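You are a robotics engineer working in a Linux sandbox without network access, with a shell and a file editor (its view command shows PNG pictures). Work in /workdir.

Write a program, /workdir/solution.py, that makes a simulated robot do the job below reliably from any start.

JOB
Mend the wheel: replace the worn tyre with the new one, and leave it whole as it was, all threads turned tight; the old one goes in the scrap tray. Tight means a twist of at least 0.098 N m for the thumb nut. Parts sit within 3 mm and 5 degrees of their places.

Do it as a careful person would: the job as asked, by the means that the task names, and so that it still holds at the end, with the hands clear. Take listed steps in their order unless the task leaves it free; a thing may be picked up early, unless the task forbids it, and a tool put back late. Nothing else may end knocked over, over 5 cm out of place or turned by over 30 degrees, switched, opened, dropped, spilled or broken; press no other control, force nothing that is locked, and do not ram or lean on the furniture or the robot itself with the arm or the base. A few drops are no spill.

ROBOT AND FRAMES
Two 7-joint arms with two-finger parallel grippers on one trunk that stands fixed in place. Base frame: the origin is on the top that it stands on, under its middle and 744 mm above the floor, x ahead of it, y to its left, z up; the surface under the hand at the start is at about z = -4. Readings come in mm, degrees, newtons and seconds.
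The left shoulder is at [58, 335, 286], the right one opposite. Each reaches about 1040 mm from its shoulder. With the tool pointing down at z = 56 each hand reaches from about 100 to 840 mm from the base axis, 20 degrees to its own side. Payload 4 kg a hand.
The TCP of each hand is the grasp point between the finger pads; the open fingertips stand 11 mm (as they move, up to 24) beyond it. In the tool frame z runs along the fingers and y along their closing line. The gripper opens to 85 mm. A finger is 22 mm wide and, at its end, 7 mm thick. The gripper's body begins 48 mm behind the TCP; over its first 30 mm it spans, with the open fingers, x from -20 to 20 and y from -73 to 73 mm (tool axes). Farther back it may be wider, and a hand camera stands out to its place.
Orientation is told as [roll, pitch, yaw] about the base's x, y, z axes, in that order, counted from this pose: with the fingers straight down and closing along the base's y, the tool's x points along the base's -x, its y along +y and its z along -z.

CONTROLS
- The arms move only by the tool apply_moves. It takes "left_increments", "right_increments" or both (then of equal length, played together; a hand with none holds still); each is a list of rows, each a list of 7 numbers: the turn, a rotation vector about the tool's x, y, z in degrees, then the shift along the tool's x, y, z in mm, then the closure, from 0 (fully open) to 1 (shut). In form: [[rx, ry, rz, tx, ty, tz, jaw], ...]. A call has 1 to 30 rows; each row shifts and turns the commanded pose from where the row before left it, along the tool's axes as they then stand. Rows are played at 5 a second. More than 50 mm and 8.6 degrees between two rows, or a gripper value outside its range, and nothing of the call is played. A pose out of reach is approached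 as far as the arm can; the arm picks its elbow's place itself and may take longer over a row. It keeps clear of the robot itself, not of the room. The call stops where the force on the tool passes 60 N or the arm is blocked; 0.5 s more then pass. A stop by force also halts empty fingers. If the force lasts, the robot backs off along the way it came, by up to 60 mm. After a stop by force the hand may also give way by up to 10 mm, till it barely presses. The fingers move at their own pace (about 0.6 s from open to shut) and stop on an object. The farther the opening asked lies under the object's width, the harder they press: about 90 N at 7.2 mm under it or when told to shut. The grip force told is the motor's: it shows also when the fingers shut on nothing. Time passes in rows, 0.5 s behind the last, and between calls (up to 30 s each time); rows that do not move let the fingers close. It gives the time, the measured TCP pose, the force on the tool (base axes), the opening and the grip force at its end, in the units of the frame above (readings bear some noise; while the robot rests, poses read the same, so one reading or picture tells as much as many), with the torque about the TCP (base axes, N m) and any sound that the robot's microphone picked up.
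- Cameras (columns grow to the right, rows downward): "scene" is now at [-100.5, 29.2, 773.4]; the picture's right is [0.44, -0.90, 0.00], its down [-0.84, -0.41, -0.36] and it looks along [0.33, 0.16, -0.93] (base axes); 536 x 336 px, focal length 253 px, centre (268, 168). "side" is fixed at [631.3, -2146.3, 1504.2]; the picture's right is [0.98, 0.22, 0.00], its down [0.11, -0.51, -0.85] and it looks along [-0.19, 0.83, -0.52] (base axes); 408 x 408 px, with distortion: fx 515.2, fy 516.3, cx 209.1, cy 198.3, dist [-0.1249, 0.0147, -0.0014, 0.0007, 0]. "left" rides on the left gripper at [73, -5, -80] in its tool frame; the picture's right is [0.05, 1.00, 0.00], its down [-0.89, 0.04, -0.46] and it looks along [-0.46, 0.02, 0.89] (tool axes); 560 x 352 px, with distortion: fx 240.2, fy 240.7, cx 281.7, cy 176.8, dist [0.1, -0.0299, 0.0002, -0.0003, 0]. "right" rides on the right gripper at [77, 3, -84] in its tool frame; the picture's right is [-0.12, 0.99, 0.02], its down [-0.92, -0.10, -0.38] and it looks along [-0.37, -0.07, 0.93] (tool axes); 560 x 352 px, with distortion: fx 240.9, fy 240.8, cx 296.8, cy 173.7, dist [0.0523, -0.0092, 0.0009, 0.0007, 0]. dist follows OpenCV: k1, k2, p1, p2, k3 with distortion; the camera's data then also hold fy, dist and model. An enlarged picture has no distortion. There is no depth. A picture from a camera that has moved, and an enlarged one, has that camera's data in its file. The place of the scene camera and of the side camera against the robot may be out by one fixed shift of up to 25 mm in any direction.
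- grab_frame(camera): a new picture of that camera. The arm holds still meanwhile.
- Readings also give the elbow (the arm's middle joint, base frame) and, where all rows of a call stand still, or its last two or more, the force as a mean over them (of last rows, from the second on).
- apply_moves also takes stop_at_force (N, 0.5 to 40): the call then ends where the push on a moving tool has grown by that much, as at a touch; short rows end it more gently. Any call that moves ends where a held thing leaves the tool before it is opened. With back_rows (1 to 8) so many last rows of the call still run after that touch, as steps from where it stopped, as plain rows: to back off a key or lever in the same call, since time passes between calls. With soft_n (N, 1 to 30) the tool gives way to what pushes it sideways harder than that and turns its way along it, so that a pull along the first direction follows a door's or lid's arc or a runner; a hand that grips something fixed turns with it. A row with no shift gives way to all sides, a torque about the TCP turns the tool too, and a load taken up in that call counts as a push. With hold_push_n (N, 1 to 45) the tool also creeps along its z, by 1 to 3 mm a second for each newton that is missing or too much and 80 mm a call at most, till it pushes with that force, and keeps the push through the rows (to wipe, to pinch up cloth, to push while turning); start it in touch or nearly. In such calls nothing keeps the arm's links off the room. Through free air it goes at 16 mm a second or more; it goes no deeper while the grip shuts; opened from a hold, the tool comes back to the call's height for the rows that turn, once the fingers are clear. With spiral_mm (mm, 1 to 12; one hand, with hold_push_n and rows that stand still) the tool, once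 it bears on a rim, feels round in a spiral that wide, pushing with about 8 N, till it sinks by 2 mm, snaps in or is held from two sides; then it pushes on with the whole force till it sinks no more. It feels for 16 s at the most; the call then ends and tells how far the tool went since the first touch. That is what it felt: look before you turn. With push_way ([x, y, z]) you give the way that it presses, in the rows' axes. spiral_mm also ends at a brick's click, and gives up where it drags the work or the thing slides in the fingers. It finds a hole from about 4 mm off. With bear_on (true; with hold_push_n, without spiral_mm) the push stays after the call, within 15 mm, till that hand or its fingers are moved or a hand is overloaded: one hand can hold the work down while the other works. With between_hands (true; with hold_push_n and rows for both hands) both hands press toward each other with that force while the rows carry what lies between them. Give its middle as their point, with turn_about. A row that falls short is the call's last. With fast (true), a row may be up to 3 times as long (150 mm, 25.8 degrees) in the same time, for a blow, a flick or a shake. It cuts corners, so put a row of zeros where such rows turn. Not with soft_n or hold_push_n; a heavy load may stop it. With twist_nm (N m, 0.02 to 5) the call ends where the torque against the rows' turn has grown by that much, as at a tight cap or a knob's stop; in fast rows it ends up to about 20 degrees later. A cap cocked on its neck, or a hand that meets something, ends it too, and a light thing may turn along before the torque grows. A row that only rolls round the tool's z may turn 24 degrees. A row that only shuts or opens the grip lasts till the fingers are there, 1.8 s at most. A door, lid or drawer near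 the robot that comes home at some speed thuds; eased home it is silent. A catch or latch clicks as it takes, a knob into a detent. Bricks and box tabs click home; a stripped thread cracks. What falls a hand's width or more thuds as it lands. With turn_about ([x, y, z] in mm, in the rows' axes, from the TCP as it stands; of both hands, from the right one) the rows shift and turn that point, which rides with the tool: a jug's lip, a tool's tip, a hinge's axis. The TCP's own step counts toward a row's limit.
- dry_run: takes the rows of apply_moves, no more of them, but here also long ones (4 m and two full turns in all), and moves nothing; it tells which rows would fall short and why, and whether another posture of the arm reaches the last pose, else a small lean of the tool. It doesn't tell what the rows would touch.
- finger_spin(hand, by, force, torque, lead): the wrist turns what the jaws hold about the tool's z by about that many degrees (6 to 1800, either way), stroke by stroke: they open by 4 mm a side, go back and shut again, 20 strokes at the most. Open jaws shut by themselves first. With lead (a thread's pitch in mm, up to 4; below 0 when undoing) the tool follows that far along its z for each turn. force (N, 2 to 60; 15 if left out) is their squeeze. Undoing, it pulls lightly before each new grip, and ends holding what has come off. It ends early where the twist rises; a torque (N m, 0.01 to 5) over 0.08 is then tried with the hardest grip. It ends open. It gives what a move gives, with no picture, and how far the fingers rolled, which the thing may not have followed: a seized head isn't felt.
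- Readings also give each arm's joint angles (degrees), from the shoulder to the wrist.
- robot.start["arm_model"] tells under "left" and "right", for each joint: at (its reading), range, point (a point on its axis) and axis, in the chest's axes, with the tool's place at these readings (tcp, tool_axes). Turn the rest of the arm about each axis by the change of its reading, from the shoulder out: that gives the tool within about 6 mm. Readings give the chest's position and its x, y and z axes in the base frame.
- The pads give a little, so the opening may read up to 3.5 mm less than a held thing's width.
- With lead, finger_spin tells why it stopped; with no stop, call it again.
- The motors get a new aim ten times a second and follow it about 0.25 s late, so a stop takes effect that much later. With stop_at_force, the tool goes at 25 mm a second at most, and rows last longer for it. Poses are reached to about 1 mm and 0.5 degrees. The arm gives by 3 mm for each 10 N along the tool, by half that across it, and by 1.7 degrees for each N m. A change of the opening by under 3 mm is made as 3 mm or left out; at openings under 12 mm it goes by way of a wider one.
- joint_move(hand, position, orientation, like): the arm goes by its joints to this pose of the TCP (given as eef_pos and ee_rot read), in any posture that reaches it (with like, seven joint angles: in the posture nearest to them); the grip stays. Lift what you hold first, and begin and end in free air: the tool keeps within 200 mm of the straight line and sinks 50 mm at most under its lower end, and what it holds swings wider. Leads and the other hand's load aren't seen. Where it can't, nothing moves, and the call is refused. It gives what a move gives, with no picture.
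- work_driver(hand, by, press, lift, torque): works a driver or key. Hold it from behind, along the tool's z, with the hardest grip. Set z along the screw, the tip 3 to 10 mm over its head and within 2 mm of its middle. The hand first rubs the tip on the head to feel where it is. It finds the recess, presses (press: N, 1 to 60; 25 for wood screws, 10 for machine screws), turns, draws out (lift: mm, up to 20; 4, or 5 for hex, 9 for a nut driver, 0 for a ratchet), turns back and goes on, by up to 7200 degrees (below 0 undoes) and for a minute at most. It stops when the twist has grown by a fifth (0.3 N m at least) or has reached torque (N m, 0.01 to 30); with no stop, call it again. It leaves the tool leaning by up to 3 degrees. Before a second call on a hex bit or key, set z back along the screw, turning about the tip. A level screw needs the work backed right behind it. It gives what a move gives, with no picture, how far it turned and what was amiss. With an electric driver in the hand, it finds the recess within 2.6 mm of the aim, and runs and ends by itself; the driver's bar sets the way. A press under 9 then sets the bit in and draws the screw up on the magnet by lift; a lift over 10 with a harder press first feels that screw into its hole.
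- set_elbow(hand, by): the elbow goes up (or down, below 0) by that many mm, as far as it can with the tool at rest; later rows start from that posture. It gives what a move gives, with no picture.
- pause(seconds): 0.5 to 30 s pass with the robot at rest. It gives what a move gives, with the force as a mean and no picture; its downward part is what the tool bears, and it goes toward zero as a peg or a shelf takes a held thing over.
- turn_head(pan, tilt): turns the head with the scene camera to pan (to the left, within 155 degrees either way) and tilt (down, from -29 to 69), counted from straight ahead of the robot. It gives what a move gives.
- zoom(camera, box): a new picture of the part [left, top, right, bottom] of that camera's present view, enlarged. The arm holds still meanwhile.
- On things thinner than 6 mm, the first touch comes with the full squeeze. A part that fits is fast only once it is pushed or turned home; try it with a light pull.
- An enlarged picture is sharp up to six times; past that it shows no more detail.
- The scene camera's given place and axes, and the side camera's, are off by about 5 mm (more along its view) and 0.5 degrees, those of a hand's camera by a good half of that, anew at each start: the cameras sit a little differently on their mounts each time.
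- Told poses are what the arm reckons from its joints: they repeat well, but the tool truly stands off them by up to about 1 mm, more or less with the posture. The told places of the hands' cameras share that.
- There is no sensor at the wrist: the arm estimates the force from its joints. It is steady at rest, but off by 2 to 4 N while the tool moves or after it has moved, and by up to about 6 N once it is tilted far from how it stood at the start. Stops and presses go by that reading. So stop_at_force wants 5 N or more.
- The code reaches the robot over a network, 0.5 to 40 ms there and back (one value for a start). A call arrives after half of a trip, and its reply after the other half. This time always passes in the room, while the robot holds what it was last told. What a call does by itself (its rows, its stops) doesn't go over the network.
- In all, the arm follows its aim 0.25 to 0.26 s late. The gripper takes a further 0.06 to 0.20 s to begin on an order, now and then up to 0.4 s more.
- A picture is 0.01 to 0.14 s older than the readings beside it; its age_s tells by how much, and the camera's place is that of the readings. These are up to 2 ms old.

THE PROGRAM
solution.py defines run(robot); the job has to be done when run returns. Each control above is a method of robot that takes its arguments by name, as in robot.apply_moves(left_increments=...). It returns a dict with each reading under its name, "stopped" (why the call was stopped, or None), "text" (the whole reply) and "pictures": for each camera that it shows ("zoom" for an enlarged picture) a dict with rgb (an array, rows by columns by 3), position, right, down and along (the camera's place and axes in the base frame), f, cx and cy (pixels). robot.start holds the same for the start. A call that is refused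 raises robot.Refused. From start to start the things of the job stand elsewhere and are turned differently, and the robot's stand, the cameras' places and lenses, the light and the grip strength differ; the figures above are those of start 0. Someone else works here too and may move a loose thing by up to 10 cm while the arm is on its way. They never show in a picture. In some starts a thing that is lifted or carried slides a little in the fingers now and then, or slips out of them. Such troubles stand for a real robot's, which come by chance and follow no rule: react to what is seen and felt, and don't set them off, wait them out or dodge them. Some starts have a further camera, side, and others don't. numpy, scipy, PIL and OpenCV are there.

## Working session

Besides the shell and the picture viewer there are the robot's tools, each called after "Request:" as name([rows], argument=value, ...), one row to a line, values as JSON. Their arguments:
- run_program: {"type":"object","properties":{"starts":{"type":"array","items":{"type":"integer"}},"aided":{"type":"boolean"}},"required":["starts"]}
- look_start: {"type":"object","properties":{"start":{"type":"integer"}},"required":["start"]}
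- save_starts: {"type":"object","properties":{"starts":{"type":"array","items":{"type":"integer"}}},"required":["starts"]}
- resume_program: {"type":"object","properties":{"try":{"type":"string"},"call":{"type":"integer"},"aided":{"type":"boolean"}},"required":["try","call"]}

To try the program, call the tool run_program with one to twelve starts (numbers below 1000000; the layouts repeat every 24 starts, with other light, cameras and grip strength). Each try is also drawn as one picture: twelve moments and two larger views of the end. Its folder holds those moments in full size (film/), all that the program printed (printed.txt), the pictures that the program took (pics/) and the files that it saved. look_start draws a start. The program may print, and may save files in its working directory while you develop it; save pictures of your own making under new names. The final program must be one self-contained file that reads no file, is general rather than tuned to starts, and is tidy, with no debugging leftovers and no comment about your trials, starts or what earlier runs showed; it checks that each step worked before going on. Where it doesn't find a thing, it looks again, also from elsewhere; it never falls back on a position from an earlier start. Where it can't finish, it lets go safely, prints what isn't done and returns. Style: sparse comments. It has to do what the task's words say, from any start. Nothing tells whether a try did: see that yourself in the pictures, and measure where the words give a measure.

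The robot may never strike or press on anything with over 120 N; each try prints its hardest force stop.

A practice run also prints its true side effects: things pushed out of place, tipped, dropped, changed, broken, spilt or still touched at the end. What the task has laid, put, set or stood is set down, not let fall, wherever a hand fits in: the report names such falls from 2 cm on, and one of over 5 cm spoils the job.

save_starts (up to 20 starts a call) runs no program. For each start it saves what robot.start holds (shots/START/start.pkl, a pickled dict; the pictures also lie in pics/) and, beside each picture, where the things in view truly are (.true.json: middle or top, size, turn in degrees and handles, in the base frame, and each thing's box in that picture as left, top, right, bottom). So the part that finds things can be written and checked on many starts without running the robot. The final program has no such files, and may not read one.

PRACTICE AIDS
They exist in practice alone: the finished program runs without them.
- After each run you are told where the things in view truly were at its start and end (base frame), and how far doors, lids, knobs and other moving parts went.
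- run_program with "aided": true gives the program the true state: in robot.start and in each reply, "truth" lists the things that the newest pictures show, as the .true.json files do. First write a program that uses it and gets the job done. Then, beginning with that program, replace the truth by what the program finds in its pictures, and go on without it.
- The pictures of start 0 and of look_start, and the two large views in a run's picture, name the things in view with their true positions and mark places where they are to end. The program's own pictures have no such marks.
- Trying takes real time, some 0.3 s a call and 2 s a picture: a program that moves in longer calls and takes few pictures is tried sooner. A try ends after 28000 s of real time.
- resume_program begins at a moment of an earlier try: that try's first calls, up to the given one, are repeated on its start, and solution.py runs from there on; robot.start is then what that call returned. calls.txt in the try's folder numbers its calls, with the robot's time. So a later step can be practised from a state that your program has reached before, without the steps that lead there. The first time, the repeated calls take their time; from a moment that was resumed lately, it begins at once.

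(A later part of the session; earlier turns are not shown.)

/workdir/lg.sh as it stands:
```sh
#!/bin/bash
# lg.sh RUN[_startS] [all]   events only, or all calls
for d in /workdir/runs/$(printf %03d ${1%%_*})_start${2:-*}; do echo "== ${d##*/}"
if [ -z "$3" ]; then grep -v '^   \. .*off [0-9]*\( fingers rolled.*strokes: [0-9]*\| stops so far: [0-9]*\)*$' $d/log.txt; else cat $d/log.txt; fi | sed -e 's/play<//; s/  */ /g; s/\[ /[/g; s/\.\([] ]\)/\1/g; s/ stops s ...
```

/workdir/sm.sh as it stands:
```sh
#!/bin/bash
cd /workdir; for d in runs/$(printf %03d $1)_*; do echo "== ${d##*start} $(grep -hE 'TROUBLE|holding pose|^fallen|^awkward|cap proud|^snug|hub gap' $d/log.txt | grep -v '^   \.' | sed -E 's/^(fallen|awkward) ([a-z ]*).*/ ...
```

```bash
cd /workdir && cat src/70_repair*
```

```text
# Per kind: width between the pads, fingertips over the foot, and the grip's distance from the middle.
GRIPS = {"cap": (20, 2.6, 0), "nut": (34, 1.8, 0), "spacer": (26, 1.2, 0), "rim": (35.6, 30, 0), "tyre": (26.6, 12.4, 62.5)}
# Where the parts come to rest on the axle before they are turned or pressed home.
RESTS = {**SEATS, "nut": THREAD_START, "cap": AXLE_TIP - 4}
PITCH, TIGHT, LOOSENING, CAP_PUSH, FIRMEST, PARTING = 1.25, 0.25, 1.2, 46.0, 200.0, 17.0


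def grip_width(thing):
    return GRIPS[thing.kind][0] * thing.shape.scale


def gape(thing):
    return grip_width(thing) + (13 if thing.kind == "tyre" else 18)


def planned_grasp(thing, lean, side):
    """The pose of a level thing in the frame of the tool that holds it."""
    width, height, offset = np.array(GRIPS[thing.kind]) * thing.shape.scale
    axes = pointing_down(0.0, lean)
    tcp = (height + 11 * abs(np.sin(np.radians(lean)))) * UP - axes @ [0, side * offset, fingertip(width)]
    return Pose(np.zeros(3)).within(tcp, axes)


def upright_lean(grasp):
    """The lean that holds a thing level, as far as the hand can lean."""
    x, _, z = grasp.axes[:, 2]
    return float(np.clip(round(np.degrees(np.arctan2(x, -z))), -25, 40))


class Repair(Scene):
    """The steps of the job."""

    def __init__(self, robot):
        super().__init__(robot)
        self.fitter = self.helper = self.nut_offset = None
        self.spoilt_spots = []
        self.chance = np.random.default_rng(0)

    def prepare(self):
        self.survey()
        self.helper, self.fitter = sorted(self.arms, key=lambda arm: length(SHOULDERS[arm.side] - self.hub))
        for arm in self.arms:
            self.unfold(arm)
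        glimpses = []
        with suppress(Stuck):
            if self.visit(self.helper, self.on_axle(30), 150):
                glimpses.append(self.helper.look(self.on_axle(30) + 105 * heading(np.arange(0.0, 360, 30))))
        self.rest(self.helper)
        self.overviews.append(self.hand_view(self.helper))
        self.measure_wheel(self.fitter)
        error = self.touch_cap(9) - self.on_axle(CAP_TOP)[2]
        log("cap touch", error)  # dev
        if abs(error) > 12:
            raise Stuck("the axle cap is not where it was seen")
        self.hub = self.hub + error * UP
        self.fitter.mount_error[2] -= error
        for view in glimpses:
            wheel = fit(view, Shape("wheel", self.scale, self.dots), Pose(self.hub), freedoms(4, 4, 4))
            log("helper", wheel.at - self.hub, wheel.support)  # dev
            if wheel.support > 0.5:
                self.helper.mount_error[:3] = view.tool.T @ (self.hub - wheel.at)
        self.settle_sizes()
        for thing in (self.new, self.tray):
            if thing.pose is None:
                self.search(thing)
                self.chart()

    def stance(self, arm, thing, grasp, at, lean, like=None):
        """The best yaw in which to hold a thing at a place, and the room that it leaves."""
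        turns = np.arange(-180.0, 180, 7.5)
        yaws = (yaw_of(arm.aim_axes) if like is None else like) + turns
        axes = pointing_down(yaws, lean)
        ignore = [thing] + [other for other in self.loose() if other.body().distance(at + UP) < 0]
        space = self.space(arm, ignore, hand_balls(gape(thing), arm.mount.at), length((at - self.hub)[:2]) > 60, False)
        room = np.min([space.room(at + lift * UP - axes @ grasp.at, axes) for lift in (0, 45, 95)], 0)
        merit = np.minimum(room, 16) + 0.1 * np.minimum(room, 40) - 0.06 * abs(turns)
        if thing is self.rim:
            merit += 6 * (turns % 60 == 0)  # keeps its six dots where they were
        if self.tray in ignore:
            merit += 3 * abs(np.sin(2 * np.radians(yaws - yaw_of(self.tray.pose.axes))))
        best = np.argmax(merit - 100 * (room < 3))
        return yaws[best], room[best]

    def choose_hold(self, thing, places, arms):
        """An arm, lean and grasp that serve at all the places, or None; after misses it varies."""
        options, variety = [], 3 * max(len(thing.misses) - 1, 0)
        for arm in arms:
            for lean in (0.0, -12.0, -22.0):
                for side in (1, -1) if thing.kind == "tyre" else (1,):
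                    grasp = planned_grasp(thing, lean, side)
                    yaws, rooms = np.transpose([self.stance(arm, thing, grasp, at, lean) for at in places])
                    ease = min(rooms.min(), 20) - 0.01 * abs(yaws - yaw_of(arm.aim_axes)).sum()
                    if rooms.min() > 3:
                        options.append((ease + variety * self.chance.normal(), rooms.min(), (arm, lean, grasp)))
                _, room, hold = max(options, key=lambda option: option[0], default=(0, 0, None))
                if room > 12 and not variety:
                    return hold
        return hold

    def awkward_hold(self, thing):
        """An arm, lean, grasp and yaw for a thing that lies tilted or close to others."""
        width, height, offset = np.array(GRIPS[thing.kind]) * self.scale
        pose, yaws, options = thing.pose, np.arange(0.0, 360, 5), []
        middle, depth = pose.place((thing.shape.height + height) / 2 * UP), (thing.shape.height - height) / 2
        ground, solids, opening = self.ground(thing, middle, 150), self.solids(thing), gape(thing)
        tips = np.array([(x, sign * (opening / 2 + y), fingertip(width)) for x in (-11, 0, 11) for sign in (1, -1) for y in (-2, 8)])
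        for arm in self.arms:
            balls = hand_balls(opening, arm.mount.at)
            space = self.space(arm, self.things, balls, wheel=False, other=False)
            balls = balls[balls[:, 3] > 12]
            for lean in (0.0, -12.0, 12.0, -22.0, 22.0):
                axes = pointing_down(yaws, lean)
                x, skew, z = (pose.axes[:, 2] @ axes).T
                righting = np.degrees(np.arctan2(x, -z))
                for side in (1, -1) if offset else (1,):
                    tcp = middle - side * offset * (axes[..., 1] - skew[:, None] * pose.axes[:, 2]) + (depth - fingertip(width)) * axes[..., 2]
                    corners = tcp[:, None] + tips @ axes.transpose(0, 2, 1)
                    shallow = np.maximum((ground(corners) + 1.2 - corners[..., 2]).max(1), 0)
                    tcp[:, 2] += np.minimum(shallow, 1.5 * depth)
                    centres = tcp[:, None] + balls[:, :3] @ axes.transpose(0, 2, 1)
                    close = np.min([(solid.distance(centres) - balls[:, 3]).min(1) for solid in solids], 0)
                    room = np.min([space.room(tcp + lift * UP, axes) for lift in (0, 45, 95)], 0)
                    merit = (np.minimum(room, 12) - 100 * (room < 3) + 2 * np.minimum(close, 3) - 3 * shallow - 100 * abs(skew)
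                             - 0.3 * abs(righting - np.clip(righting, -25, 40)) - 0.1 * abs(lean) - 0.1 * np.minimum(abs(righting), 30)
                             + 2 * (arm is self.fitter) + max(len(thing.misses) - 1, 0) * self.chance.normal(size=len(yaws)))
                    k = np.argmax(merit)
                    options.append((merit[k], arm, lean, pose.within(tcp[k], axes[k]), yaws[k]))
        merit, *hold = max(options, key=lambda option: option[0])
        log("awkward", thing.name, merit, hold[0].side, hold[1], hold[2].at, hold[2].axes[:, 2], hold[3])  # dev
        if merit < -80:
            raise Missed(f"the {thing.name} lies out of reach")
        return hold

    def free_spot(self, thing, holds):
        """Bare bench near the wheel where each of the holds has room for the thing."""
        bench = self.bench
        wood, shown = bench.woods(bench.tint(self.face(self.hub)))
        taken = ndimage.binary_opening(shown & ~wood, iterations=2) | ~(bench.bare | wood) | (bench.margin(bench.cells) < 30)
        clear = ndimage.distance_transform_edt(~taken) * bench.STEP
        for body in [other.body(12) for other in self.loose([thing])] + self.wheel_bodies(8) + self.spoilt_spots + self.fixtures:
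            clear = np.minimum(clear, body.distance(bench.cells))
        cells, clear = bench.cells[::3, ::3].reshape(-1, 3), clear[::3, ::3].ravel() - thing.shape.radius
        cost = length(cells - self.hub) - 4 * np.minimum(clear, 35) - np.minimum(bench.margin(cells), 130)
        for k in np.argsort(np.where(clear > 8, cost, np.inf))[:min(np.sum(clear > 8), 500)]:
            if all(self.stance(arm, thing, grasp, cells[k], lean)[1] > 12 for arm, lean, grasp in holds):
                return cells[k]
        raise Stuck(f"there is no room on the bench for the {thing.name}")

    def examine(self, arm, thing, pose, freedom, margin=12):
        view = arm.look(surroundings(thing.shape, pose, margin))
        seen = sight(view, thing.shape, pose, freedom)
        keep("examine", view, thing, pose, seen)  # dev
        log("examine", thing.name, seen.at - pose.at, seen.support, off(thing, seen))  # dev
        return seen

    def check_grasp(self, arm, thing):
        """Sees how the thing sits in the fingers now."""
        view = arm.look(surroundings(thing.shape, arm.grasp.carried_by(arm.tcp, arm.axes), 14))
        pose = arm.grasp.carried_by(view.tcp, view.tool)
        lever = pose.at - view.tcp - (fingertip(arm.opening) - 6) * view.tool[:, 2]
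        twist, droop = 2.0 * (thing is self.rim), 7 if thing.kind == "tyre" else 4
        steady = sight(view, thing.shape, pose, freedoms(0.6, 0.6, 0, 0.2, 0.2, twist, view.tool), 400)
        shifted = sight(view, thing.shape, pose, freedoms(3, 1, 4, droop, 7, twist, view.tool, lever), 6000)
        seen = shifted if shifted.support > steady.support + 0.15 else steady
        log("grasp", thing.name, view.tool.T @ (steady.at - pose.at), steady.support, view.tool.T @ (shifted.at - pose.at), shifted.support, off(thing, seen))  # dev
        keep("grasp", view, thing, pose, seen)  # dev
        if seen.support > 0.45:
            arm.grasp = seen.within(view.tcp, view.tool)
        return seen.support > 0.45

    def probe(self, arm, z, force=9.0, step=3.0):
        """Goes down or up to a height, or until something really resists."""
        free = arm.force[2]
        for _ in range(5):
            before = arm.tcp[2]
            if arm.move(at_height(arm.aim, z), step=step, touch=force):
                break
            if abs(before - arm.tcp[2]) < 0.8 or abs(arm.force[2] - free) > force - 2:
                break

    def locate(self, thing):
        """Finds a loose thing from close by."""
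        for searched in (False, True):
            if searched:
                self.search(thing)
            for arm in sorted(self.arms, key=lambda arm: arm in self.resting):
                if self.visit(arm, thing.pose.at, 150 if thing.shape.radius > 60 else 120):
                    if self.make_out(thing, arm, thing.pose.at, 170):
                        return
                    break
        raise Missed(f"the {thing.name} could not be made out")

    def pick(self, thing, arm, lean, grasp, yaw=None):
        """Closes the fingers on a thing and lifts it clear."""
        if yaw is None:
            yaw, _ = self.stance(arm, thing, grasp, thing.pose.at, lean, thing.last_yaw)
        axes = pointing_down(yaw, lean)
        clear = thing.shape.height - GRIPS[thing.kind][1] * self.scale + (20 if thing.fallen else 10)
        if thing.mounted:
            clear = max(clear, self.on_axle(AXLE_TIP - GRIPS[thing.kind][1] + 10)[2] - thing.pose.at[2])
        arm.jaws(gape(thing))
        self.travel(arm, thing.pose.at + clear * UP - axes @ grasp.at, yaw, lean)
        slack = 1.0 if thing.mounted else 3.0
        seen = self.examine(arm, thing, thing.pose, freedoms(slack, slack, 0.3, thing.fallen, thing.fallen, 3 * (thing is self.rim)))
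        if seen.support > 0.5:
            thing.pose = Pose(at_height(seen.at, thing.pose.at[2]), seen.axes)
        elif not thing.mounted:
            raise Missed(f"the {thing.name} is no longer where it was")
        tcp = thing.pose.at - axes @ grasp.at
        arm.move(at_height(tcp, arm.aim[2]))
        self.probe(arm, tcp[2], 10, 5)
        if arm.tcp[2] > tcp[2] + 3:
            arm.move(tcp + clear * UP)
            thing.last_yaw = yaw + 60
            raise Missed(f"the fingers met something beside the {thing.name}")
        arm.settle(tcp, axes, 0.6)
        if not arm.clasp(grip_width(thing), thing.grip):
            arm.release(gape(thing))
            arm.rise(clear)
            raise Missed(f"the fingers did not close on the {thing.name}")
        arm.load, arm.grasp = thing.shape, thing.pose.within(arm.tcp, arm.axes)
        arm.grasp.at[1] = grasp.at[1]
        if thing.mounted:
            self.draw_off(arm, thing)
        else:
            self.probe(arm, arm.aim[2] + 25, 20, 12)

    def draw_off(self, arm, thing):
        """Lifts a held part along the axle until it is free of it; a further try grips and pulls harder."""
        top = arm.aim[2] + self.on_axle(AXLE_TIP + 9)[2] - arm.grasp.carried_by(arm.aim, arm.aim_axes).at[2]
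        grip, thing.grip, thing.mounted = thing.grip, FIRMEST, False
        if thing.kind == "tyre" and not self.part_from_hub(arm):
            thing.last_yaw = yaw_of(arm.axes) + 100
        elif thing is self.cap or grip == FIRMEST and thing is not self.nut:
            arm.move(at_height(arm.aim, top + 8), step=2)
        else:
            self.probe(arm, top, 18, 5)
        if arm.tcp[2] < top - 4:
            thing.mounted = True
            self.let_go(arm, thing, top + 10)
            raise Missed(f"the {thing.name} does not come off")
        thing.grip = grip

    def hub_is_down(self, arm):
        """Looks through a lifted tyre for the bench, which an inner rim stuck in it would hide."""
        foot = self.on_axle(HUB_TOP)
        view, raised = arm.look(foot + 45 * BALL), grid(foot + (PARTING - 1) * UP, 45, 1.0)
        brim = raised + (view.eye - raised) * 15 / (view.eye[2] - raised[..., 2:])
        inside = np.maximum(length((raised - foot)[..., :2]), length((brim - foot)[..., :2])) < 44.5 * self.scale
        warmth = colours(view, raised)[0][inside & view.shows(view.project(raised)), 1]
        log("hub gap", len(warmth), np.ptp(np.percentile(warmth, (30, 98))) / self.bench.warmth)  # dev
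        return len(warmth) < 200 or np.ptp(np.percentile(warmth, (30, 98))) > 0.4 * self.bench.warmth

    def holding_pose(self, holder, lifter):
        """A pose (TCP, yaw, lean) in which shut fingers reach the hub past the tyre and the hand that lifts it."""
        swings, yaws, leans = map(np.ravel, np.meshgrid(np.arange(0.0, 360, 15), np.arange(0.0, 360, 10), np.linspace(-28, 28, 9)))
        axes, balls = pointing_down(yaws, leans), hand_balls(0, holder.mount.at)
        tcp = self.on_axle(HUB_TOP) + 24 * heading(swings) + 11 * abs(axes[:, 2, :1]) * UP - fingertip(0) * axes[..., 2]
        space = self.space(holder, balls=balls, wheel=False, other=False)
        space.limb_bodies += lifter.bodies()
        space.bodies += lifter.limbs() + [Drum(self.hub, 0, self.on_axle(AXLE_TIP)[2]),
                                          Drum(self.hub, 75 * self.scale, self.on_axle(31)[2], 57 * self.scale)]
< truncated lines 265-403 >
...hing, floor + 3 * away / length(away)):
            raise Missed("the worn tyre does not go down into the tray")
        arm.rise(45)
        seen = self.examine(arm, thing, thing.pose, freedoms(3, 3, 2, 2, 2))
        thing.fallen = seen.support < 0.4 or seen.tilt() > 4.5 or length(seen.at - floor) > 30
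        if thing.fallen:
            raise Missed("the worn tyre does not lie flat in the tray")

    def thread_on(self, arm, thing, rest):
        """Lowers a held part onto the axle, feeling for the way in; tells whether it got to where it rests."""
        axes = self.level_axes(arm)
        tcp = rest - axes @ arm.grasp.at
        entry = tcp[2] + self.on_axle(HUB_TOP if thing.kind == "tyre" else AXLE_TIP)[2] - rest[2]
        arm.move(at_height(tcp, arm.aim[2]), axes)
        arm.settle(at_height(tcp, entry + 5), axes)
        self.probe(arm, entry - 7, step=1.5)
        if max(entry - 5.5, tcp[2] + 1.8) < arm.tcp[2] < entry + 6:
            log("spiral", thing.name, arm.tcp[2] - entry)  # dev
            arm.play([[0, 0, 0, 0, 0, 0, 1 - arm.width / 85]] * 5, hold_push_n=9, spiral_mm=4)
            arm.check_load()
        if arm.tcp[2] < entry - 2.2:
            self.probe(arm, tcp[2] - 4, 11, 3.5)
        if thing is self.cap and arm.tcp[2] < entry - 1:
            arm.move(arm.aim - 7 * UP, step=1.5, touch=25)
        log("mount", thing.name, arm.tcp - tcp)  # dev
        return arm.tcp[2] < min(tcp[2] + 4, entry - 2)

    def mount(self, arm, thing):
        rest = self.on_axle(RESTS[thing.kind])
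        like = yaw_of(arm.aim_axes) - yaw_of(arm.aim_axes @ arm.grasp.axes) if thing.kind not in ("tyre", "nut") else None
        self.carry(arm, thing, rest, self.on_axle(AXLE_TIP + 14)[2] - rest[2], like)
        above = arm.aim[2]
        for _ in range(3):
            if not self.check_grasp(arm, thing) or arm.grasp.carried_by(arm.aim, self.level_axes(arm)).tilt() > 6:
                raise Missed(f"the {thing.name} sits badly in the fingers")
            if self.thread_on(arm, thing, rest):
                break
            arm.move(at_height(arm.aim, above), step=6)
        else:
            raise Missed(f"the {thing.name} does not go onto the axle")
        thing.pose = Pose(rest, turn(yaw_of(arm.axes @ arm.grasp.axes) * UP))
        thing.last_yaw = yaw_of(arm.axes)
        self.let_go(arm, thing, self.on_axle(CAP_TOP + 12)[2] + fingertip(30))
        if not self.seated(arm, thing, thing.pose):
            raise Missed(f"the {thing.name} is not in its seat")

    def seated(self, arm, thing, seat):
        seen = self.examine(arm, thing, seat, freedoms(1, 1, 2, 1, 1, 6 * (thing is self.rim)))
        thing.mounted = seen.support > 0.45 and length(seen.at - seat.at) < (6 if thing is self.cap else 3.5)
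        if thing.mounted:
            thing.pose, thing.fallen = Pose(seat.at, turn(yaw_of(seen.axes) * UP)), False
        return thing.mounted

    def on_wheel(self, thing):
        """Looks whether a part last known at the wheel sits on the axle."""
        if length((thing.pose.at - self.hub)[:2]) > 45:
            return False
        seats = [Pose(self.on_axle(height), turn(yaw_of(thing.pose.axes) * UP)) for height in {RESTS[thing.kind], SEATS[thing.kind]}]
        self.visit(self.fitter, seats[0].at, self.on_axle(135)[2] - seats[0].at[2])
        return any(self.seated(self.fitter, thing, seat) for seat in seats)

    def shift(self, thing, put):
        """Takes a thing from wherever it is and puts it: on the axle, in the tray or aside."""
        thing.misses, trouble = [], f"the {thing.name} can't be got to lie right"
        for _ in range(12):
            try:
                if self.shift_once(thing, put):
                    return
            except Missed as error:
                trouble = str(error)
                log("TROUBLE", error)  # dev
                thing.misses.append(thing.pose.at)
                self.free_hands(thing)
        raise Stuck(trouble)

    def shift_once(self, thing, put):
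        """Tells whether the thing got there, rather than to a handier place on the way."""
        if all(arm.load is None for arm in self.arms):
            if put == self.scrap and thing.misses:
                self.locate(self.tray)
            if not thing.mounted and self.on_wheel(thing) and put == self.mount:
                return True
            if not thing.mounted:
                self.locate(thing)
            goals = {self.mount: [self.on_axle(SEATS[thing.kind])], self.scrap: [self.tray.pose.at]}.get(put, [])
            if not self.take(thing, goals):
                return False
        put(next(arm for arm in self.arms if arm.load is not None), thing)
        return True

    def take(self, thing, goals):
        """Takes a thing in a grasp that serves at the goals, or else first lays it where that can be done."""
        if thing is self.nut and thing.mounted:
            self.unscrew()
            return True
        able = [self.fitter, self.helper][:2 if thing.kind == "tyre" else 1]
        if thing is self.cap and thing.mounted and len(thing.misses) % 2:
            able = [self.helper, self.fitter]  # the nearer arm pulls harder
        direct = not thing.fallen and self.choose_hold(thing, [thing.pose.at] + goals, able)
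        hold = direct or not thing.fallen and self.choose_hold(thing, [thing.pose.at], self.arms) or self.awkward_hold(thing)
        log("hold", thing.name, hold[0].side, hold[1], hold[2].at, bool(direct))  # dev
        next_hold = direct or not goals or self.choose_hold(thing, goals, able)
        if not next_hold:
            raise Stuck(f"the place for the {thing.name} is out of reach")
        self.pick(thing, *hold)
        if direct or not goals:
            return True
        self.lay_aside(hold[0], thing, next_hold)
        return False

    def free_hands(self, thing):
        """After a mishap: lays the thing down if it is still held, and notes where it fell if not."""
        for arm in self.arms:
            if arm.load is not None:
                with suppress(Missed):
                    self.lay_aside(arm, thing)
            if arm.lost_at is not None:
                thing.pose, thing.fallen, arm.lost_at = Pose(at_height(arm.lost_at, self.bench.z), thing.pose.axes), True, None
                arm.jaws(gape(thing))
                arm.move(at_height(arm.aim, max(arm.aim[2], self.on_axle(CAP_TOP + 36)[2])))

    def turning_arc(self):
        """The middle and the width of the widest range of yaws that the fitter has over the axle."""
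        yaws = np.arange(0.0, 360, 5)
        space = self.space(self.fitter, balls=hand_balls(52, self.fitter.mount.at), wheel=False, other=False)
        blocked = yaws[space.room(self.on_axle(92), pointing_down(yaws)) < 10]
        slack = abs(wrap(yaws[:, None] - blocked)).min(1, initial=180)
        return yaws[slack.argmax()], float(np.clip(2 * slack.max() - 20, 30, 90))

    def spin_nut(self, way, torque):
        """Turns the nut (way 1 does it up) until it is tight or at the thread's end; tells what was felt."""
        arm, grasp = self.fitter, planned_grasp(self.nut, 0, 1)
        middle, stroke = self.turning_arc()
        axes = pointing_down(middle + way * stroke / 2)
        height = self.nut_height()
        arm.move(arm.aim, axes)
        self.probe(arm, (self.on_axle(height) - axes @ grasp.at)[2], 10, 5)
        turns = 9 if way > 0 else max(THREAD_START - height, 0.5) * self.scale / PITCH + 2.2
        for _ in range(int(turns * 360 / stroke) + 1):
            tcp = self.on_axle(np.clip(height, SEATS["nut"], THREAD_START)) - axes @ grasp.at
            arm.settle(tcp, axes, 1.0)
            arm.call("finger_spin", by=way * stroke, lead=way * PITCH, torque=torque)
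            arm.width = arm.opening - 6 * (arm.squeeze > 8)
            height -= arm.reply["fingers rolled"] / 360 * PITCH / self.scale
            if arm.stopped:
                break
        return arm.stopped or ""

    def nut_height(self):
        """How high on the axle the nut is seen, counted from where it was first seen in its seat."""
        arm, shape, yaw = self.fitter, self.nut.shape, self.turning_arc()[0]
        arm.jaws(grip_width(self.nut) + 12)
        self.travel(arm, self.on_axle(AXLE_TIP + 12) + fingertip(40) * UP, yaw)
        view = arm.look(surroundings(shape, Pose(self.on_axle(67)), 14))
        seen = max((sight(view, shape, Pose(self.on_axle(height)), freedoms(0.5, 0.5, 1), 100)
                    for height in np.arange(SEATS["nut"], THREAD_START + 3, 2.0)), key=lambda pose: pose.support)
        keep("height", view, self.nut, self.nut.pose, seen)  # dev
        if seen.support < 0.4:
            self.nut.mounted = False
            raise Missed("the thumb nut is not on the axle")
        ray = seen.at - view.eye
        height = (view.eye[2] + ray[2] * ((self.hub - view.eye)[:2] @ ray[:2]) / (ray[:2] @ ray[:2]) - self.hub[2]) / self.scale
        if self.nut_offset is None:
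            self.nut_offset = np.clip(height - SEATS["nut"] - 0.4, -2.5, 3)
        self.nut.pose = Pose(self.on_axle(height - self.nut_offset))
        log("nut height", height - self.nut_offset, seen.support, off(self.nut), self.nut_offset)  # dev
        return height - self.nut_offset

    def clear_axle(self):
        self.fitter.release(grip_width(self.nut) + 12)
        self.fitter.move(at_height(self.fitter.aim, self.on_axle(AXLE_TIP + 12)[2] + fingertip(40)), step=12)

    def unscrew(self):
        """Undoes the nut and lifts it off the axle."""
        arm = self.fitter
        self.spin_nut(-1, LOOSENING)
        if not arm.clasp(grip_width(self.nut), self.nut.grip):
            self.clear_axle()
            raise Missed("the fingers did not close on the thumb nut")
        arm.load, arm.grasp = self.nut.shape, planned_grasp(self.nut, 0, 1)
        self.draw_off(arm, self.nut)

    def snug_nut(self):
        """Turns the nut slowly up to its stop, as the strokes leave it a little short; tells whether the twist rose."""
        arm = self.fitter
        tcp = self.on_axle(SEATS["nut"]) - arm.aim_axes @ planned_grasp(self.nut, 0, 1).at
        self.probe(arm, tcp[2], 10, 5)
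        arm.settle(tcp)
        y0 = yaw_of(arm.axes)  # dev
        if arm.clasp(grip_width(self.nut), self.nut.grip):
            arm.play([[0, 0, 0.3, 0, 0, 0, 1 - arm.width / 85]] * 60, twist_nm=TIGHT)
        tight = "torque grew" in (arm.stopped or "")
        log("snug", tight, wrap(y0 - yaw_of(arm.axes)), _truth.get("thumb nut", {}).get("yaw"), arm.squeeze)  # dev
        self.clear_axle()
        return tight

    def tighten_nut(self):
        for _ in range(5):
            if not self.nut.mounted:
                self.shift(self.nut, self.mount)
            with suppress(Missed):
                felt = self.spin_nut(1, TIGHT)
                self.clear_axle()
                if "torque asked for" not in felt:
                    continue
                if self.nut_height() > SEATS["nut"] + 3:
                    self.shift(self.nut, self.lay_aside)
                elif self.snug_nut():
                    return
        raise Stuck("the thumb nut does not come tight")

    def touch_cap(self, force):
        """Presses on the cap with shut fingers and tells the height of its top."""
        arm = self.fitter
        arm.jaws(0)
        top = self.on_axle(CAP_TOP) + fingertip(0) * UP
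        yaw, _ = self.stance(arm, self.cap, planned_grasp(self.cap, 0, 1), self.on_axle(CAP_TOP), 0)
        self.travel(arm, top + 16 * UP, yaw)
        arm.settle(top + 14 * UP)
        free = arm.force[2]
        self.probe(arm, top[2] - 14, 8, 1.2)
        for _ in range(6):
            missing = force - (arm.force[2] - free)
            if missing < 4:
                break
            arm.move(arm.aim - min(0.28 * missing, 7) * UP, step=1.2)
        if force > 15:
            arm.move(at_height(arm.aim, arm.tcp[2] - 2.5), step=3)
        height = arm.tcp[2] - fingertip(0)
        arm.move(at_height(arm.aim, arm.tcp[2] + 16))
        return height

    def press_cap(self):
        for push in (CAP_PUSH, CAP_PUSH + 7, CAP_PUSH + 7):
            proud = self.touch_cap(push) - self.on_axle(CAP_TOP)[2]
            log("cap proud", proud, self.fitter.sound)  # dev
            if abs(proud) < (2.2 if self.fitter.sound.endswith("snap") else 1.0):
                return
            if not self.on_wheel(self.cap):
                self.shift(self.cap, self.mount)
        raise Stuck("the axle cap does not go home")

    def withdraw(self):
        """Puts down whatever is held and takes both hands clear."""
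        for arm in self.arms:
            for thing in self.things:
                if arm.load is thing.shape:
                    with suppress(Stuck):
                        self.lay_aside(arm, thing)
                if arm.load is thing.shape:
                    with suppress(Stuck):
                        above = arm.aim[2]
                        self.probe(arm, self.bench.z + 15)
                        self.let_go(arm, thing, above)
            if self.wall is not None and arm not in self.resting:
                with suppress(Stuck):
                    self.rest(arm)

    def steps(self):
        return [
            ("find the wheel, the new tyre and the tray", self.prepare),
            ("pull off the axle cap", lambda: self.shift(self.cap, self.lay_aside)),
            ("undo the thumb nut", lambda: self.shift(self.nut, self.lay_aside)),
            ("take off the spacer", lambda: self.shift(self.spacer, self.lay_aside)),
            ("take off the outer rim", lambda: self.shift(self.rim, self.lay_aside)),
            ("put the worn tyre in the scrap tray", lambda: self.shift(self.worn, self.scrap)),
            ("fit the new tyre", lambda: self.shift(self.new, self.mount)),
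            ("refit the outer rim", lambda: self.shift(self.rim, self.mount)),
            ("refit the spacer", lambda: self.shift(self.spacer, self.mount)),
            ("refit the thumb nut", lambda: self.shift(self.nut, self.mount)),
            ("tighten the thumb nut", self.tighten_nut),
            ("refit the axle cap", lambda: self.shift(self.cap, self.mount)),
            ("press the axle cap home", self.press_cap),
        ]


def run(robot):
    robot = Spy(robot)  # dev
    repair = Repair(robot)
    steps = repair.steps()
    if "RESUME" in globals(): repair, steps = load_state(robot)  # dev
    try:
        while steps:
            log("STEP", steps[0][0], "call", _calls[0], "real", round(time.time() - _t0))  # dev
            save_state(repair, 13 - len(steps))  # dev
            steps[0][1]()
            steps.pop(0)
        print("The wheel is mended and the worn tyre is in the scrap tray.")
    except (Stuck, robot.Refused) as trouble:
        print(f"Stopped: {trouble}. Not done: {'; '.join(name for name, _ in steps)}.")
    repair.withdraw()
```

```bash
cd /workdir && sed -n 260,408p src/70_repair.py
```

```text
        tcp = self.on_axle(HUB_TOP) + 24 * heading(swings) + 11 * abs(axes[:, 2, :1]) * UP - fingertip(0) * axes[..., 2]
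        space = self.space(holder, balls=balls, wheel=False, other=False)
        space.limb_bodies += lifter.bodies()
        space.bodies += lifter.limbs() + [Drum(self.hub, 0, self.on_axle(AXLE_TIP)[2]),
                                          Drum(self.hub, 75 * self.scale, self.on_axle(31)[2], 57 * self.scale)]
        for *centre, radius in hand_balls(lifter.opening, lifter.mount.at):
            centre = lifter.tcp + lifter.axes @ centre
            space.bodies.append(Capsule(centre, centre + PARTING * UP, radius))
        room = np.min([space.room(tcp - back * axes[..., 2], axes) for back in (0, 25, 50, 75)]
                      + [self.space(holder, balls=balls).room(tcp - 100 * axes[..., 2], axes)], 0)
        best = np.argmax(room)
        log("holding pose", room[best], tcp[best], yaws[best], leans[best])  # dev
        if room[best] < 5:
            raise Missed("the other hand can't reach the inner rim")
        return tcp[best], yaws[best], leans[best]

    def part_from_hub(self, arm):
        """Lifts a tyre off the inner rim, which the other hand holds down if it comes along; tells whether they parted."""
        seat = arm.aim[2]
        self.probe(arm, seat + PARTING, 18, 5)
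        if self.hub_is_down(arm):
            return True
        self.probe(arm, seat)
        holder = self.helper if arm is self.fitter else self.fitter
        try:
            tcp, yaw, lean = self.holding_pose(holder, arm)
            way = pointing_down(yaw, lean)[:, 2]
            holder.jaws(0)
            self.resting.discard(holder)
            self.drive(holder, tcp - 100 * way, yaw, lean)
        except Missed:
            self.rest(holder)
            return False
        try:
            if holder.move(tcp - 8 * way, step=8, touch=12):
                self.probe(holder, tcp[2] - 12, 12, 1.5)
                self.probe(arm, seat + PARTING, 30, 2)
        finally:
            holder.move(tcp - 8 * way if holder.tcp[2] < tcp[2] + 8 else holder.aim, step=4)
            holder.move(tcp - 100 * way, step=12)
            self.rest(holder)
        if self.hub_is_down(arm):
            return True
        self.probe(arm, seat)
        return False

    def carry(self, arm, thing, at, over, like=None):
        """Brings a held thing over a place."""
        lean = upright_lean(arm.grasp)
        yaw, room = self.stance(arm, thing, arm.grasp, at, lean, like)
        if room < 0:
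            raise Missed(f"the {thing.name} can't be brought to its place in this grasp")
        self.travel(arm, at + over * UP - pointing_down(yaw, lean) @ arm.grasp.at, yaw, lean)

    def level_axes(self, arm):
        """Tool axes that hold the load level, as far as there is room for that."""
        tilt = np.degrees(np.cross(arm.aim_axes @ arm.grasp.axes[:, 2], UP))
        space = self.space(arm, self.things, wheel=False)
        if np.radians(length(tilt)) * arm.load.radius > 0.9 and abs(arm.lean()) < 30:
            for most in (20, 10, 5):
                axes = turn(tilt * min(1, most / length(tilt))) @ arm.aim_axes
                if space.room(arm.aim, axes) > 0:
                    return axes
        return arm.aim_axes

    def set_down(self, arm, thing, at):
        """Lowers a held thing until it stands, and lets go; tells whether it got down."""
        seen = self.check_grasp(arm, thing)
        axes, above = self.level_axes(arm), arm.aim[2]
        held = arm.grasp.carried_by(np.zeros(3), axes)
        tcp = at_height(at - held.at, at[2] - held.place(thing.shape.hull())[:, 2].min())
        sure = seen and held.tilt() < 6
        slack = 5 if sure else 16
        arm.move(at_height(tcp, max(above, tcp[2] + slack)), axes)
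        self.probe(arm, tcp[2] + slack, step=5)
        self.probe(arm, tcp[2] - slack, 7, 1.2)
        log("set down", thing.name, arm.tcp - tcp, sure)  # dev
        if arm.tcp[2] > tcp[2] + slack - 0.5:
            arm.move(at_height(arm.aim, above))
            return False
        standing = arm.grasp.carried_by(arm.tcp, arm.axes)
        thing.pose = Pose(at_height(standing.at, at[2]), turn(yaw_of(standing.axes) * UP))
        thing.last_yaw, thing.fallen = yaw_of(arm.axes), not sure
        self.let_go(arm, thing, arm.tcp[2] + 30)
        return True

    def let_go(self, arm, thing, z):
        arm.move(at_height(arm.aim, arm.tcp[2]))
        arm.release(grip_width(thing) + 10)
        if thing.kind == "tyre":
            self.shed(arm, thing)
        arm.move(at_height(arm.aim, z), step=12)

    def shed(self, arm, tyre):
        """Sees that a tyre stays down as the open fingers rise, and rubs it off if it clings."""
        low, axes = arm.aim, arm.aim_axes
        for roll in (4, -8, 8):
            arm.move(low + 16 * UP, step=8)
            seen = self.examine(arm, tyre, tyre.pose, freedoms(3, 3, 1, 1, 1))
            if seen.support > 0.5 and seen.tilt() < 4 and seen.at[2] < tyre.pose.at[2] + 2:
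                return
            self.probe(arm, low[2] - 6, 15, 2)
            arm.move(arm.aim, axes @ turn([roll, 0, 0]), touch=20)
            arm.move(arm.aim, axes)

    def lay_aside(self, arm, thing, next_hold=None):
        """Sets a held thing on the bench where it can be taken again; small parts leave room for the rim."""
        next_hold = next_hold or (self.fitter, 0.0, planned_grasp(thing, 0, 1))
        for _ in range(4):
            kept = []
            if self.rim.mounted and self.worn.mounted:
                spot = self.free_spot(self.rim, [(self.fitter, 0.0, planned_grasp(self.rim, 0, 1))])
                kept = [Drum(spot, self.rim.shape.radius + 12, 40)]
            self.spoilt_spots += kept
            spot = self.free_spot(thing, [(arm, upright_lean(arm.grasp), arm.grasp), next_hold])
            self.spoilt_spots = [body for body in self.spoilt_spots if body not in kept]
            self.carry(arm, thing, spot, 28)
            if self.set_down(arm, thing, spot):
                return
            self.spoilt_spots.append(Drum(spot, 10, 40))
        raise Stuck(f"the {thing.name} could not be set down")

    def follow_tray(self, arm):
        """Looks where the tray is now; tells whether it is still under the hand."""
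        tray, aimed, view = self.tray, self.tray.pose.at, self.hand_view(arm)
        if not self.spot(tray, [view], aimed, 150):
            seen = fit(view, tray.shape, tray.pose, freedoms(15, 15, 1, about_z=6))
            log("tray edges", seen.at - aimed, seen.support)  # dev
            if seen.support > 0.4:
                tray.pose = Pose(at_height(seen.at, aimed[2]), seen.axes)
            elif not self.spot(tray, [self.bench.tint(self.face(aimed))], aimed, 150):
                raise Missed("the scrap tray is no longer where it was")
        return length(tray.pose.at - aimed) < 25

    def scrap(self, arm, thing):
        for _ in range(4):
            self.carry(arm, thing, self.tray.pose.at, 85)
            if self.follow_tray(arm):
                break
        self.check_grasp(arm, thing)
        floor = self.tray.pose.at + TRAY_FLOOR * self.scale * UP
        self.carry(arm, thing, floor, 42)
        away = at_height(arm.aim_axes @ arm.grasp.at, 0)
        if not self.set_down(arm, thing, floor + 3 * away / length(away)):
            raise Missed("the worn tyre does not go down into the tray")
        arm.rise(45)
        seen = self.examine(arm, thing, thing.pose, freedoms(3, 3, 2, 2, 2))
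        thing.fallen = seen.support < 0.4 or seen.tilt() > 4.5 or length(seen.at - floor) > 30
        if thing.fallen:
```

```bash
cd /workdir && ./sm.sh 42; W=170 ./lg.sh 42 2016 all | grep -n -B6 -A3 'heard' | head -90
```

```text
== 2016 gap 0.96;snug True 0.0 -8.0 53.7;cap proud -0.2 snap; 63.1 71.68 61.24  pop snap pop snap 
== 2017 gap 1.5;snug True 1.0 -43.0 35.0;cap proud -0.2 snap; 63.1 71.82 63.55  pop snap 
== 2018 gap 0.99;snug True 11.4 -44.0 34.3;cap proud 0.2 snap; 63.1 71.22 62.62  pop snap 
== 2019 gap 1.18;snug True 0.3 9.0 53.7;cap proud -0.2 snap; 63.1 69.07 62.58  pop snap 
== 2020 gap 0.94;snug True 0.3 -137.0 54.3;cap proud 0.0 snap; 63.1 71.72 63.64  pop snap 
== 2021 gap 1.11;snug True 0.6 -107.0 62.6;cap proud 0.0 snap; 63.1 70.54 63.76  pop snap 
== 2022 gap 0.04;holding pose 7.91 [192.6 -72.3 58.4] 210.0 -21.0;gap 1.01;snug True 0.3 43.0 49.0;cap proud -0.1 snap; 63.1 70.04 62.7  pop snap 
== 2023 gap 1.17;fallen;snug True 1.5 131.0 36.8;cap proud -0.1 snap; 63.1 70.18 63.39  pop snap 
== 2024 gap 1.03;snug True 0.3 -165.0 68.8;cap proud -0.4 snap; 63.1 70.72 62.46  pop snap 
== 2025 gap 1.19;fallen;snug True 1.7 86.0 39.0;cap proud 0.1 snap; 63.1 69.66 62.71  pop snap 
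== 2026 gap 1.01;fallen;snug True -0.4 -136.0 60.8;cap proud 0.1 snap; 63.1 72.06 63.26  pop snap 
== 2027 gap 1.08;snug True -0.1 43.0 61.6;cap proud -0.1 snap; 63.1 69.46 62.93  pop snap 
44-  40 r 74.3 jaws<touch_cap [121.2 187.1 161.8] -180 F [-0.4 0 -0.6] op 0.0 63.8
45-route right [121 187 162 180 0] [121 184 162 180 0] [121 184 153 180 0]
46-  41 r 75.1 move [121 183.8 161.1] -180 F [0.5 1.3 0.1] op 0.0 64.2
47-  42 r 75.8 move [121.3 184.2 152.5] -180 F [0.1 0.4 -1 ] op 0.0 64.4
48-  43 r 76.5 move<settle [120.6 184 151.4] -180 F [-1 0.1 1.1] op 0.0 64.1
49-  44 r 80.7 move<probe [121 184.2 135.6] -180 F [1.8 0.7 1.4] op 0.0 64.3 @18: TOUCH
50:  45 r 82.3 move<probe [121 184.5 135.6] -180 F [-0.1 0.6 1.5] op 0.0 79.1 heard: pop @6: TOUCH
51-  46 r 83.5 move<touch_cap [121 184.6 135.5] -180 F [-0.1 -0.1 4.6] op 0.0 78.8
52-  47 r 84.4 move<touch_cap [121 184.7 135.5] -180 F [-0.2 -1.4 8.2] op 0.0 78.8
53:  48 r 85.1 move<touch_cap [120.2 183.8 150.2] -180 F [-0.3 0.9 -0.2] op 0.0 63.7 heard: snap
54-cap touch -1.33
55-helper [-0.3 1.7 2.6] 0.97
56-head error [-7.8 3.6 -13.4] 0.9
--
64-  50 r 89.2 move [120.6 184.6 144.8] -180 F [-1 0.8 0.6] op 36.8 0.2
65-examine axle cap [0.2 -0.6 0 ] 0.92 ERR[0.1 -0.5 -0.6] tilt 0.0/0
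66-  52 r 90.1 move<pick [121 183.6 144.9] -180 F [-0.7 0.6 0.1] op 36.8 0.1
67-  53 r 91.6 move<probe [121.2 183.5 123.5] -180 F [0.6 -0.2 0.4] op 36.8 0.1
68-  54 r 92.3 move<settle [121 183.5 124.3] -180 F [0.2 0.1 0.4] op 36.8 0.1
69-  55 r 93.4 jaws<clasp [121 183.9 124.3] -180 F [0.5 3.3 0.4] op 18.5 31.0
70:  56 r 94.4 jaws<clasp [121 183.8 124.4] -180 F [0.5 0.5 1.3] op 18.5 71.7 heard: pop
71-  57 r 97.3 move<draw_off [121.4 183.6 148.3] -180 F [1.1 -0.6 0.5] op 18.5 71.5
72-route right [121 184 148 -180 0] [163 64 148 -210 0] [163 64 51 -210 0]
73-  62 r 101.3 move [162.9 64.7 148.7] 150 F [-0.7 1.1 -0.4] op 18.5 71.8
--
524-  467 r 1077.2 settle<thread_on [119.8 185 135.7] 180 F [-2.1 0.4 0.3] op 18.5 70.9
525-  468 r 1078.7 settle<thread_on [120.8 185.5 135.6] 180 F [-0.5 1.6 0.5] op 18.5 71.5
526-  469 r 1079.5 settle<thread_on [119.8 184.8 137 ] 180 F [-0.4 0.6 -0.6] op 18.5 71.3
527-  470 r 1080.2 settle<thread_on [120 184.9 135.3] 180 F [-1.1 1.2 -0.5] op 18.5 71.6
528-  471 r 1082.3 move<probe [120.9 184.7 124.9] 180 F [-1.4 0.4 3.4] op 18.5 71.6
529-  472 r 1083.0 move<probe [120.9 184.8 124.8] 180 F [-1.5 -0.6 6.3] op 18.5 71.0
530:  473 r 1084.6 move<thread_on [120.9 184.3 123.9] 180 F [-0.5 -6.1 15.6] op 18.5 71.1 heard: snap
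531-mount axle cap [0.6 -0.5 -3.3]
532-  474 r 1085.3 move<let_go [120.9 184.4 123.9] 180 F [0 -1.7 3.3] op 18.5 71.0
533-  475 r 1086.2 jaws<release [120.8 184.5 122.6] -180 F [-0.7 0.3 0.7] op 29.2 0.1
```

```bash
cd /workdir && for s in 2023 2025 2026; do W=170 ./lg.sh 42 $s | grep -v '^route' | grep -B4 -A6 '^fallen' ; echo; done; W=170 ./lg.sh 42 2025 | grep -E 'outer rim' ; W=170 ./lg.sh 42 2026 | grep -E 'outer rim'
```

```text
mount outer rim [-0.6 -0 -0.5]
examine outer rim [-0.1 -0.6 0 ] 0.89 ERR[-0.2 -1.1 -0.6] tilt 0.2/0
STEP refit the spacer call 298 real 591
spot spacer none
fallen spacer [233.2 76.5 13.5] 1.0 [234.7 79 15.4] 0.9 ERR[-68.5 60.3 17.9] tilt 82.0/0
fallen spacer [246.5 76.4 29.2] 1.0 [247.3 78.8 30.4] 1.0 ERR[-59.5 53.5 31.8] tilt 98.5/0
fallen spacer [318.4 135.6 22.9] 0.99 [317.9 135.8 22.9] 0.83 ERR[10.1 115.3 26.8] tilt 58.1/0
fallen spacer [303.2 21.7 -5.8] 0.99 [304.9 21.3 -6.6] 1.04 ERR[-0.1 -0.7 -0.8] tilt 0.3/0
hold spacer left 0.0 [0 0 25.1] True
examine spacer [-0.9 -0.7 0 ] 1.0 ERR[-0.9 -1.4 -0.8] tilt 0.3/0
grasp spacer [-0.2 0.2 0 ] 0.84 [-0.4 0.2 -0 ] 0.96 ERR[-1.1 -0.6 -1.4] tilt 0.0/0
  322 l 631.9 move<probe [171.4 -2.5 126.7] 156 F [-1.3 -0.7 2.4] op 22.8 42.6 @8: TOUCH
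  323 l 633.2 move<probe [171.6 -2.4 126.8] 156 F [-0.7 -0.5 2.4] op 22.8 42.4 @4: TOUCH
spiral spacer -2.06

mount outer rim [0.6 -0.3 -0.2]
examine outer rim [-0.1 -0.1 0 ] 0.85 ERR[0.6 -0.4 -0.3] tilt 0.4/0
STEP refit the spacer call 310 real 637
spot spacer none
fallen spacer [-32.1 -162.9 -7.5] 1.0 [-33.6 -162.5 -7.5] 1.06 ERR[0.3 -0.5 -0.7] tilt 0.1/0
fallen spacer [-33.1 -163.4 -4.7] 0.95 [-33.6 -162.5 -7.4] 1.06 ERR[0.4 -0.5 -0.7] tilt 0.3/0
fallen spacer [-33.8 -163.1 -4.3] 0.93 [-33.6 -162.5 -7.5] 1.06 ERR[0.4 -0.5 -0.7] tilt 0.1/0
fallen spacer [7.1 -150.2 44.1] 0.91 [7.2 -149.6 43.9] 0.42 ERR[44.2 11.2 48.9] tilt 58.0/0
hold spacer left 0.0 [0 0 25.1] True
examine spacer [0.8 0.4 0 ] 1.0 ERR[1.2 -0.1 -0.7] tilt 0.3/0
grasp spacer [-0.9 0.4 -0 ] 0.95 [-1.1 0.4 -0 ] 0.97 ERR[1.3 0.3 -1.5] tilt 0.4/0
  341 l 699.2 move<probe [87.6 -185.9 127 ] 15 F [0.3 0.5 -0.6] op 22.8 38.3 @8: TOUCH
  342 l 700.8 move<probe [87.8 -185.9 126.9] 15 F [0.1 0.5 -0.6] op 22.8 38.7 @4: TOUCH
spiral spacer -1.39

examine new tyre [1.7 0.8 0 ] 0.94 ERR[1.9 0.4 1.3] tilt 0.2/0
examine new tyre [0.2 1.8 0 ] 0.96 ERR[0.5 1.5 1.3] tilt 0.4/0
STEP refit the outer rim call 291 real 541
spot outer rim none
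fallen outer rim [195.3 257.1 -5.2] 0.92 [195.4 256.8 -4.3] 0.96 ERR[-0.5 -0.1 2.3] tilt 0.3/0
fallen outer rim [194.6 257.7 -6.4] 0.9 [195.4 256.8 -4.3] 0.97 ERR[-0.5 -0.2 2.4] tilt 0.4/0
hold outer rim right 0.0 [0 0 51.6] True
examine outer rim [0.5 0.7 0 ] 0.8 ERR[-0 0.5 2.4] tilt 0.4/0
grasp outer rim [0.2 -1.6 -0 ] 0.8 [0.3 -1.7 -0 ] 0.8 ERR[0.7 -0.2 1.9] tilt 0.8/0
mount outer rim [1.7 0 1.3]
examine outer rim [0.4 -0 0 ] 0.85 ERR[-0.2 -0.2 1 ] tilt 0.9/0
STEP refit the spacer call 333 real 602

STEP take off the outer rim call 191 real 444
hold outer rim left 0.0 [0 0 51.8] True
examine outer rim [0.4 0.3 0 ] 0.86 ERR[0 0 -0.3] tilt 0.0/0
grasp outer rim [0.4 0.4 0 ] 0.8 [0.8 0.4 0 ] 0.88 ERR[0 -0.3 1.1] tilt 1.0/1
set down outer rim [0.6 -0.2 1.5] True
STEP refit the outer rim call 280 real 588
spot outer rim [238.6 -269.8 -7.5] 0.87 ERR[0.6 0.2 -0.7] tilt 0.0/0
hold outer rim left 0.0 [0 0 51.8] True
examine outer rim [0.8 0.6 0 ] 0.94 ERR[1.3 0.8 -0.7] tilt 0.0/0
grasp outer rim [-0.8 0.6 -0 ] 0.97 [-0.7 0.6 -0 ] 0.97 ERR[1.1 -0.4 -1.8] tilt 0.7/0
mount outer rim [0.6 -0.3 -0.2]
examine outer rim [-0.1 -0.1 0 ] 0.85 ERR[0.6 -0.4 -0.3] tilt 0.4/0
STEP take off the outer rim call 193 real 401
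hold outer rim right 0.0 [0 0 51.6] True
examine outer rim [-0.7 -1.1 0 ] 0.76 ERR[-1.5 -1.4 1 ] tilt 0.0/0
grasp outer rim [-0.1 -1.5 -0 ] 0.7 [-0.1 -1.4 -0 ] 0.77 ERR[0.1 0.1 0.8] tilt 0.5/0
set down outer rim [0 0.8 -1 ] True
STEP refit the outer rim call 291 real 541
spot outer rim none
fallen outer rim [195.3 257.1 -5.2] 0.92 [195.4 256.8 -4.3] 0.96 ERR[-0.5 -0.1 2.3] tilt 0.3/0
fallen outer rim [194.6 257.7 -6.4] 0.9 [195.4 256.8 -4.3] 0.97 ERR[-0.5 -0.2 2.4] tilt 0.4/0
hold outer rim right 0.0 [0 0 51.6] True
examine outer rim [0.5 0.7 0 ] 0.8 ERR[-0 0.5 2.4] tilt 0.4/0
grasp outer rim [0.2 -1.6 -0 ] 0.8 [0.3 -1.7 -0 ] 0.8 ERR[0.7 -0.2 1.9] tilt 0.8/0
mount outer rim [1.7 0 1.3]
examine outer rim [0.4 -0 0 ] 0.85 ERR[-0.2 -0.2 1 ] tilt 0.9/0
```

```bash
cd /workdir && ls runs/042_start2025; cat runs/042_start2025/printed.txt | tail -5; ls runs/042_start2025/film | head -20
```

```text
calls.txt
d0050_examine_axle_cap.pkl
d0065_grasp_axle_cap.pkl
d0076_height_thumb_nut.pkl
d0158_grasp_thumb_nut.pkl
d0170_examine_spacer.pkl
d0184_grasp_spacer.pkl
d0195_examine_outer_rim.pkl
d0207_grasp_outer_rim.pkl
d0221_examine_worn_tyre.pkl
d0234_grasp_worn_tyre.pkl
d0237_grasp_worn_tyre.pkl
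d0245_examine_worn_tyre.pkl
d0248_examine_worn_tyre.pkl
d0260_examine_new_tyre.pkl
d0270_grasp_new_tyre.pkl
d0278_examine_new_tyre.pkl
d0280_examine_new_tyre.pkl
d0288_examine_outer_rim.pkl
d0298_grasp_outer_rim.pkl
d0310_examine_outer_rim.pkl
d0314_fallen_spacer.pkl
d0315_lodge_spacer.pkl
d0316_lodge_spacer.pkl
d0317_lodge_spacer.pkl
d0318_lodge_spacer.pkl
d0322_examine_spacer.pkl
d0336_grasp_spacer.pkl
d0348_examine_spacer.pkl
d0356_examine_thumb_nut.pkl
d0369_grasp_thumb_nut.pkl
d0383_examine_thumb_nut.pkl
d0388_height_thumb_nut.pkl
d0445_height_thumb_nut.pkl
d0460_examine_axle_cap.pkl
d0470_grasp_axle_cap.pkl
d0482_examine_axle_cap.pkl
film
film.png
log.txt
pics
printed.txt
solution.py
state00.pkl.gz
state01.pkl.gz
state02.pkl.gz
state03.pkl.gz
state04.pkl.gz
state05.pkl.gz
state06.pkl.gz
state07.pkl.gz
state08.pkl.gz
state09.pkl.gz
state10.pkl.gz
state11.pkl.gz
state12.pkl.gz
The wheel is mended and the worn tyre is in the scrap tray.
00_0s.png
01_36s.png
02_72s.png
03_110s.png
04_187s.png
05_312s.png
06_441s.png
07_514s.png
08_605s.png
09_746s.png
10_887s.png
11_1071s.png
```

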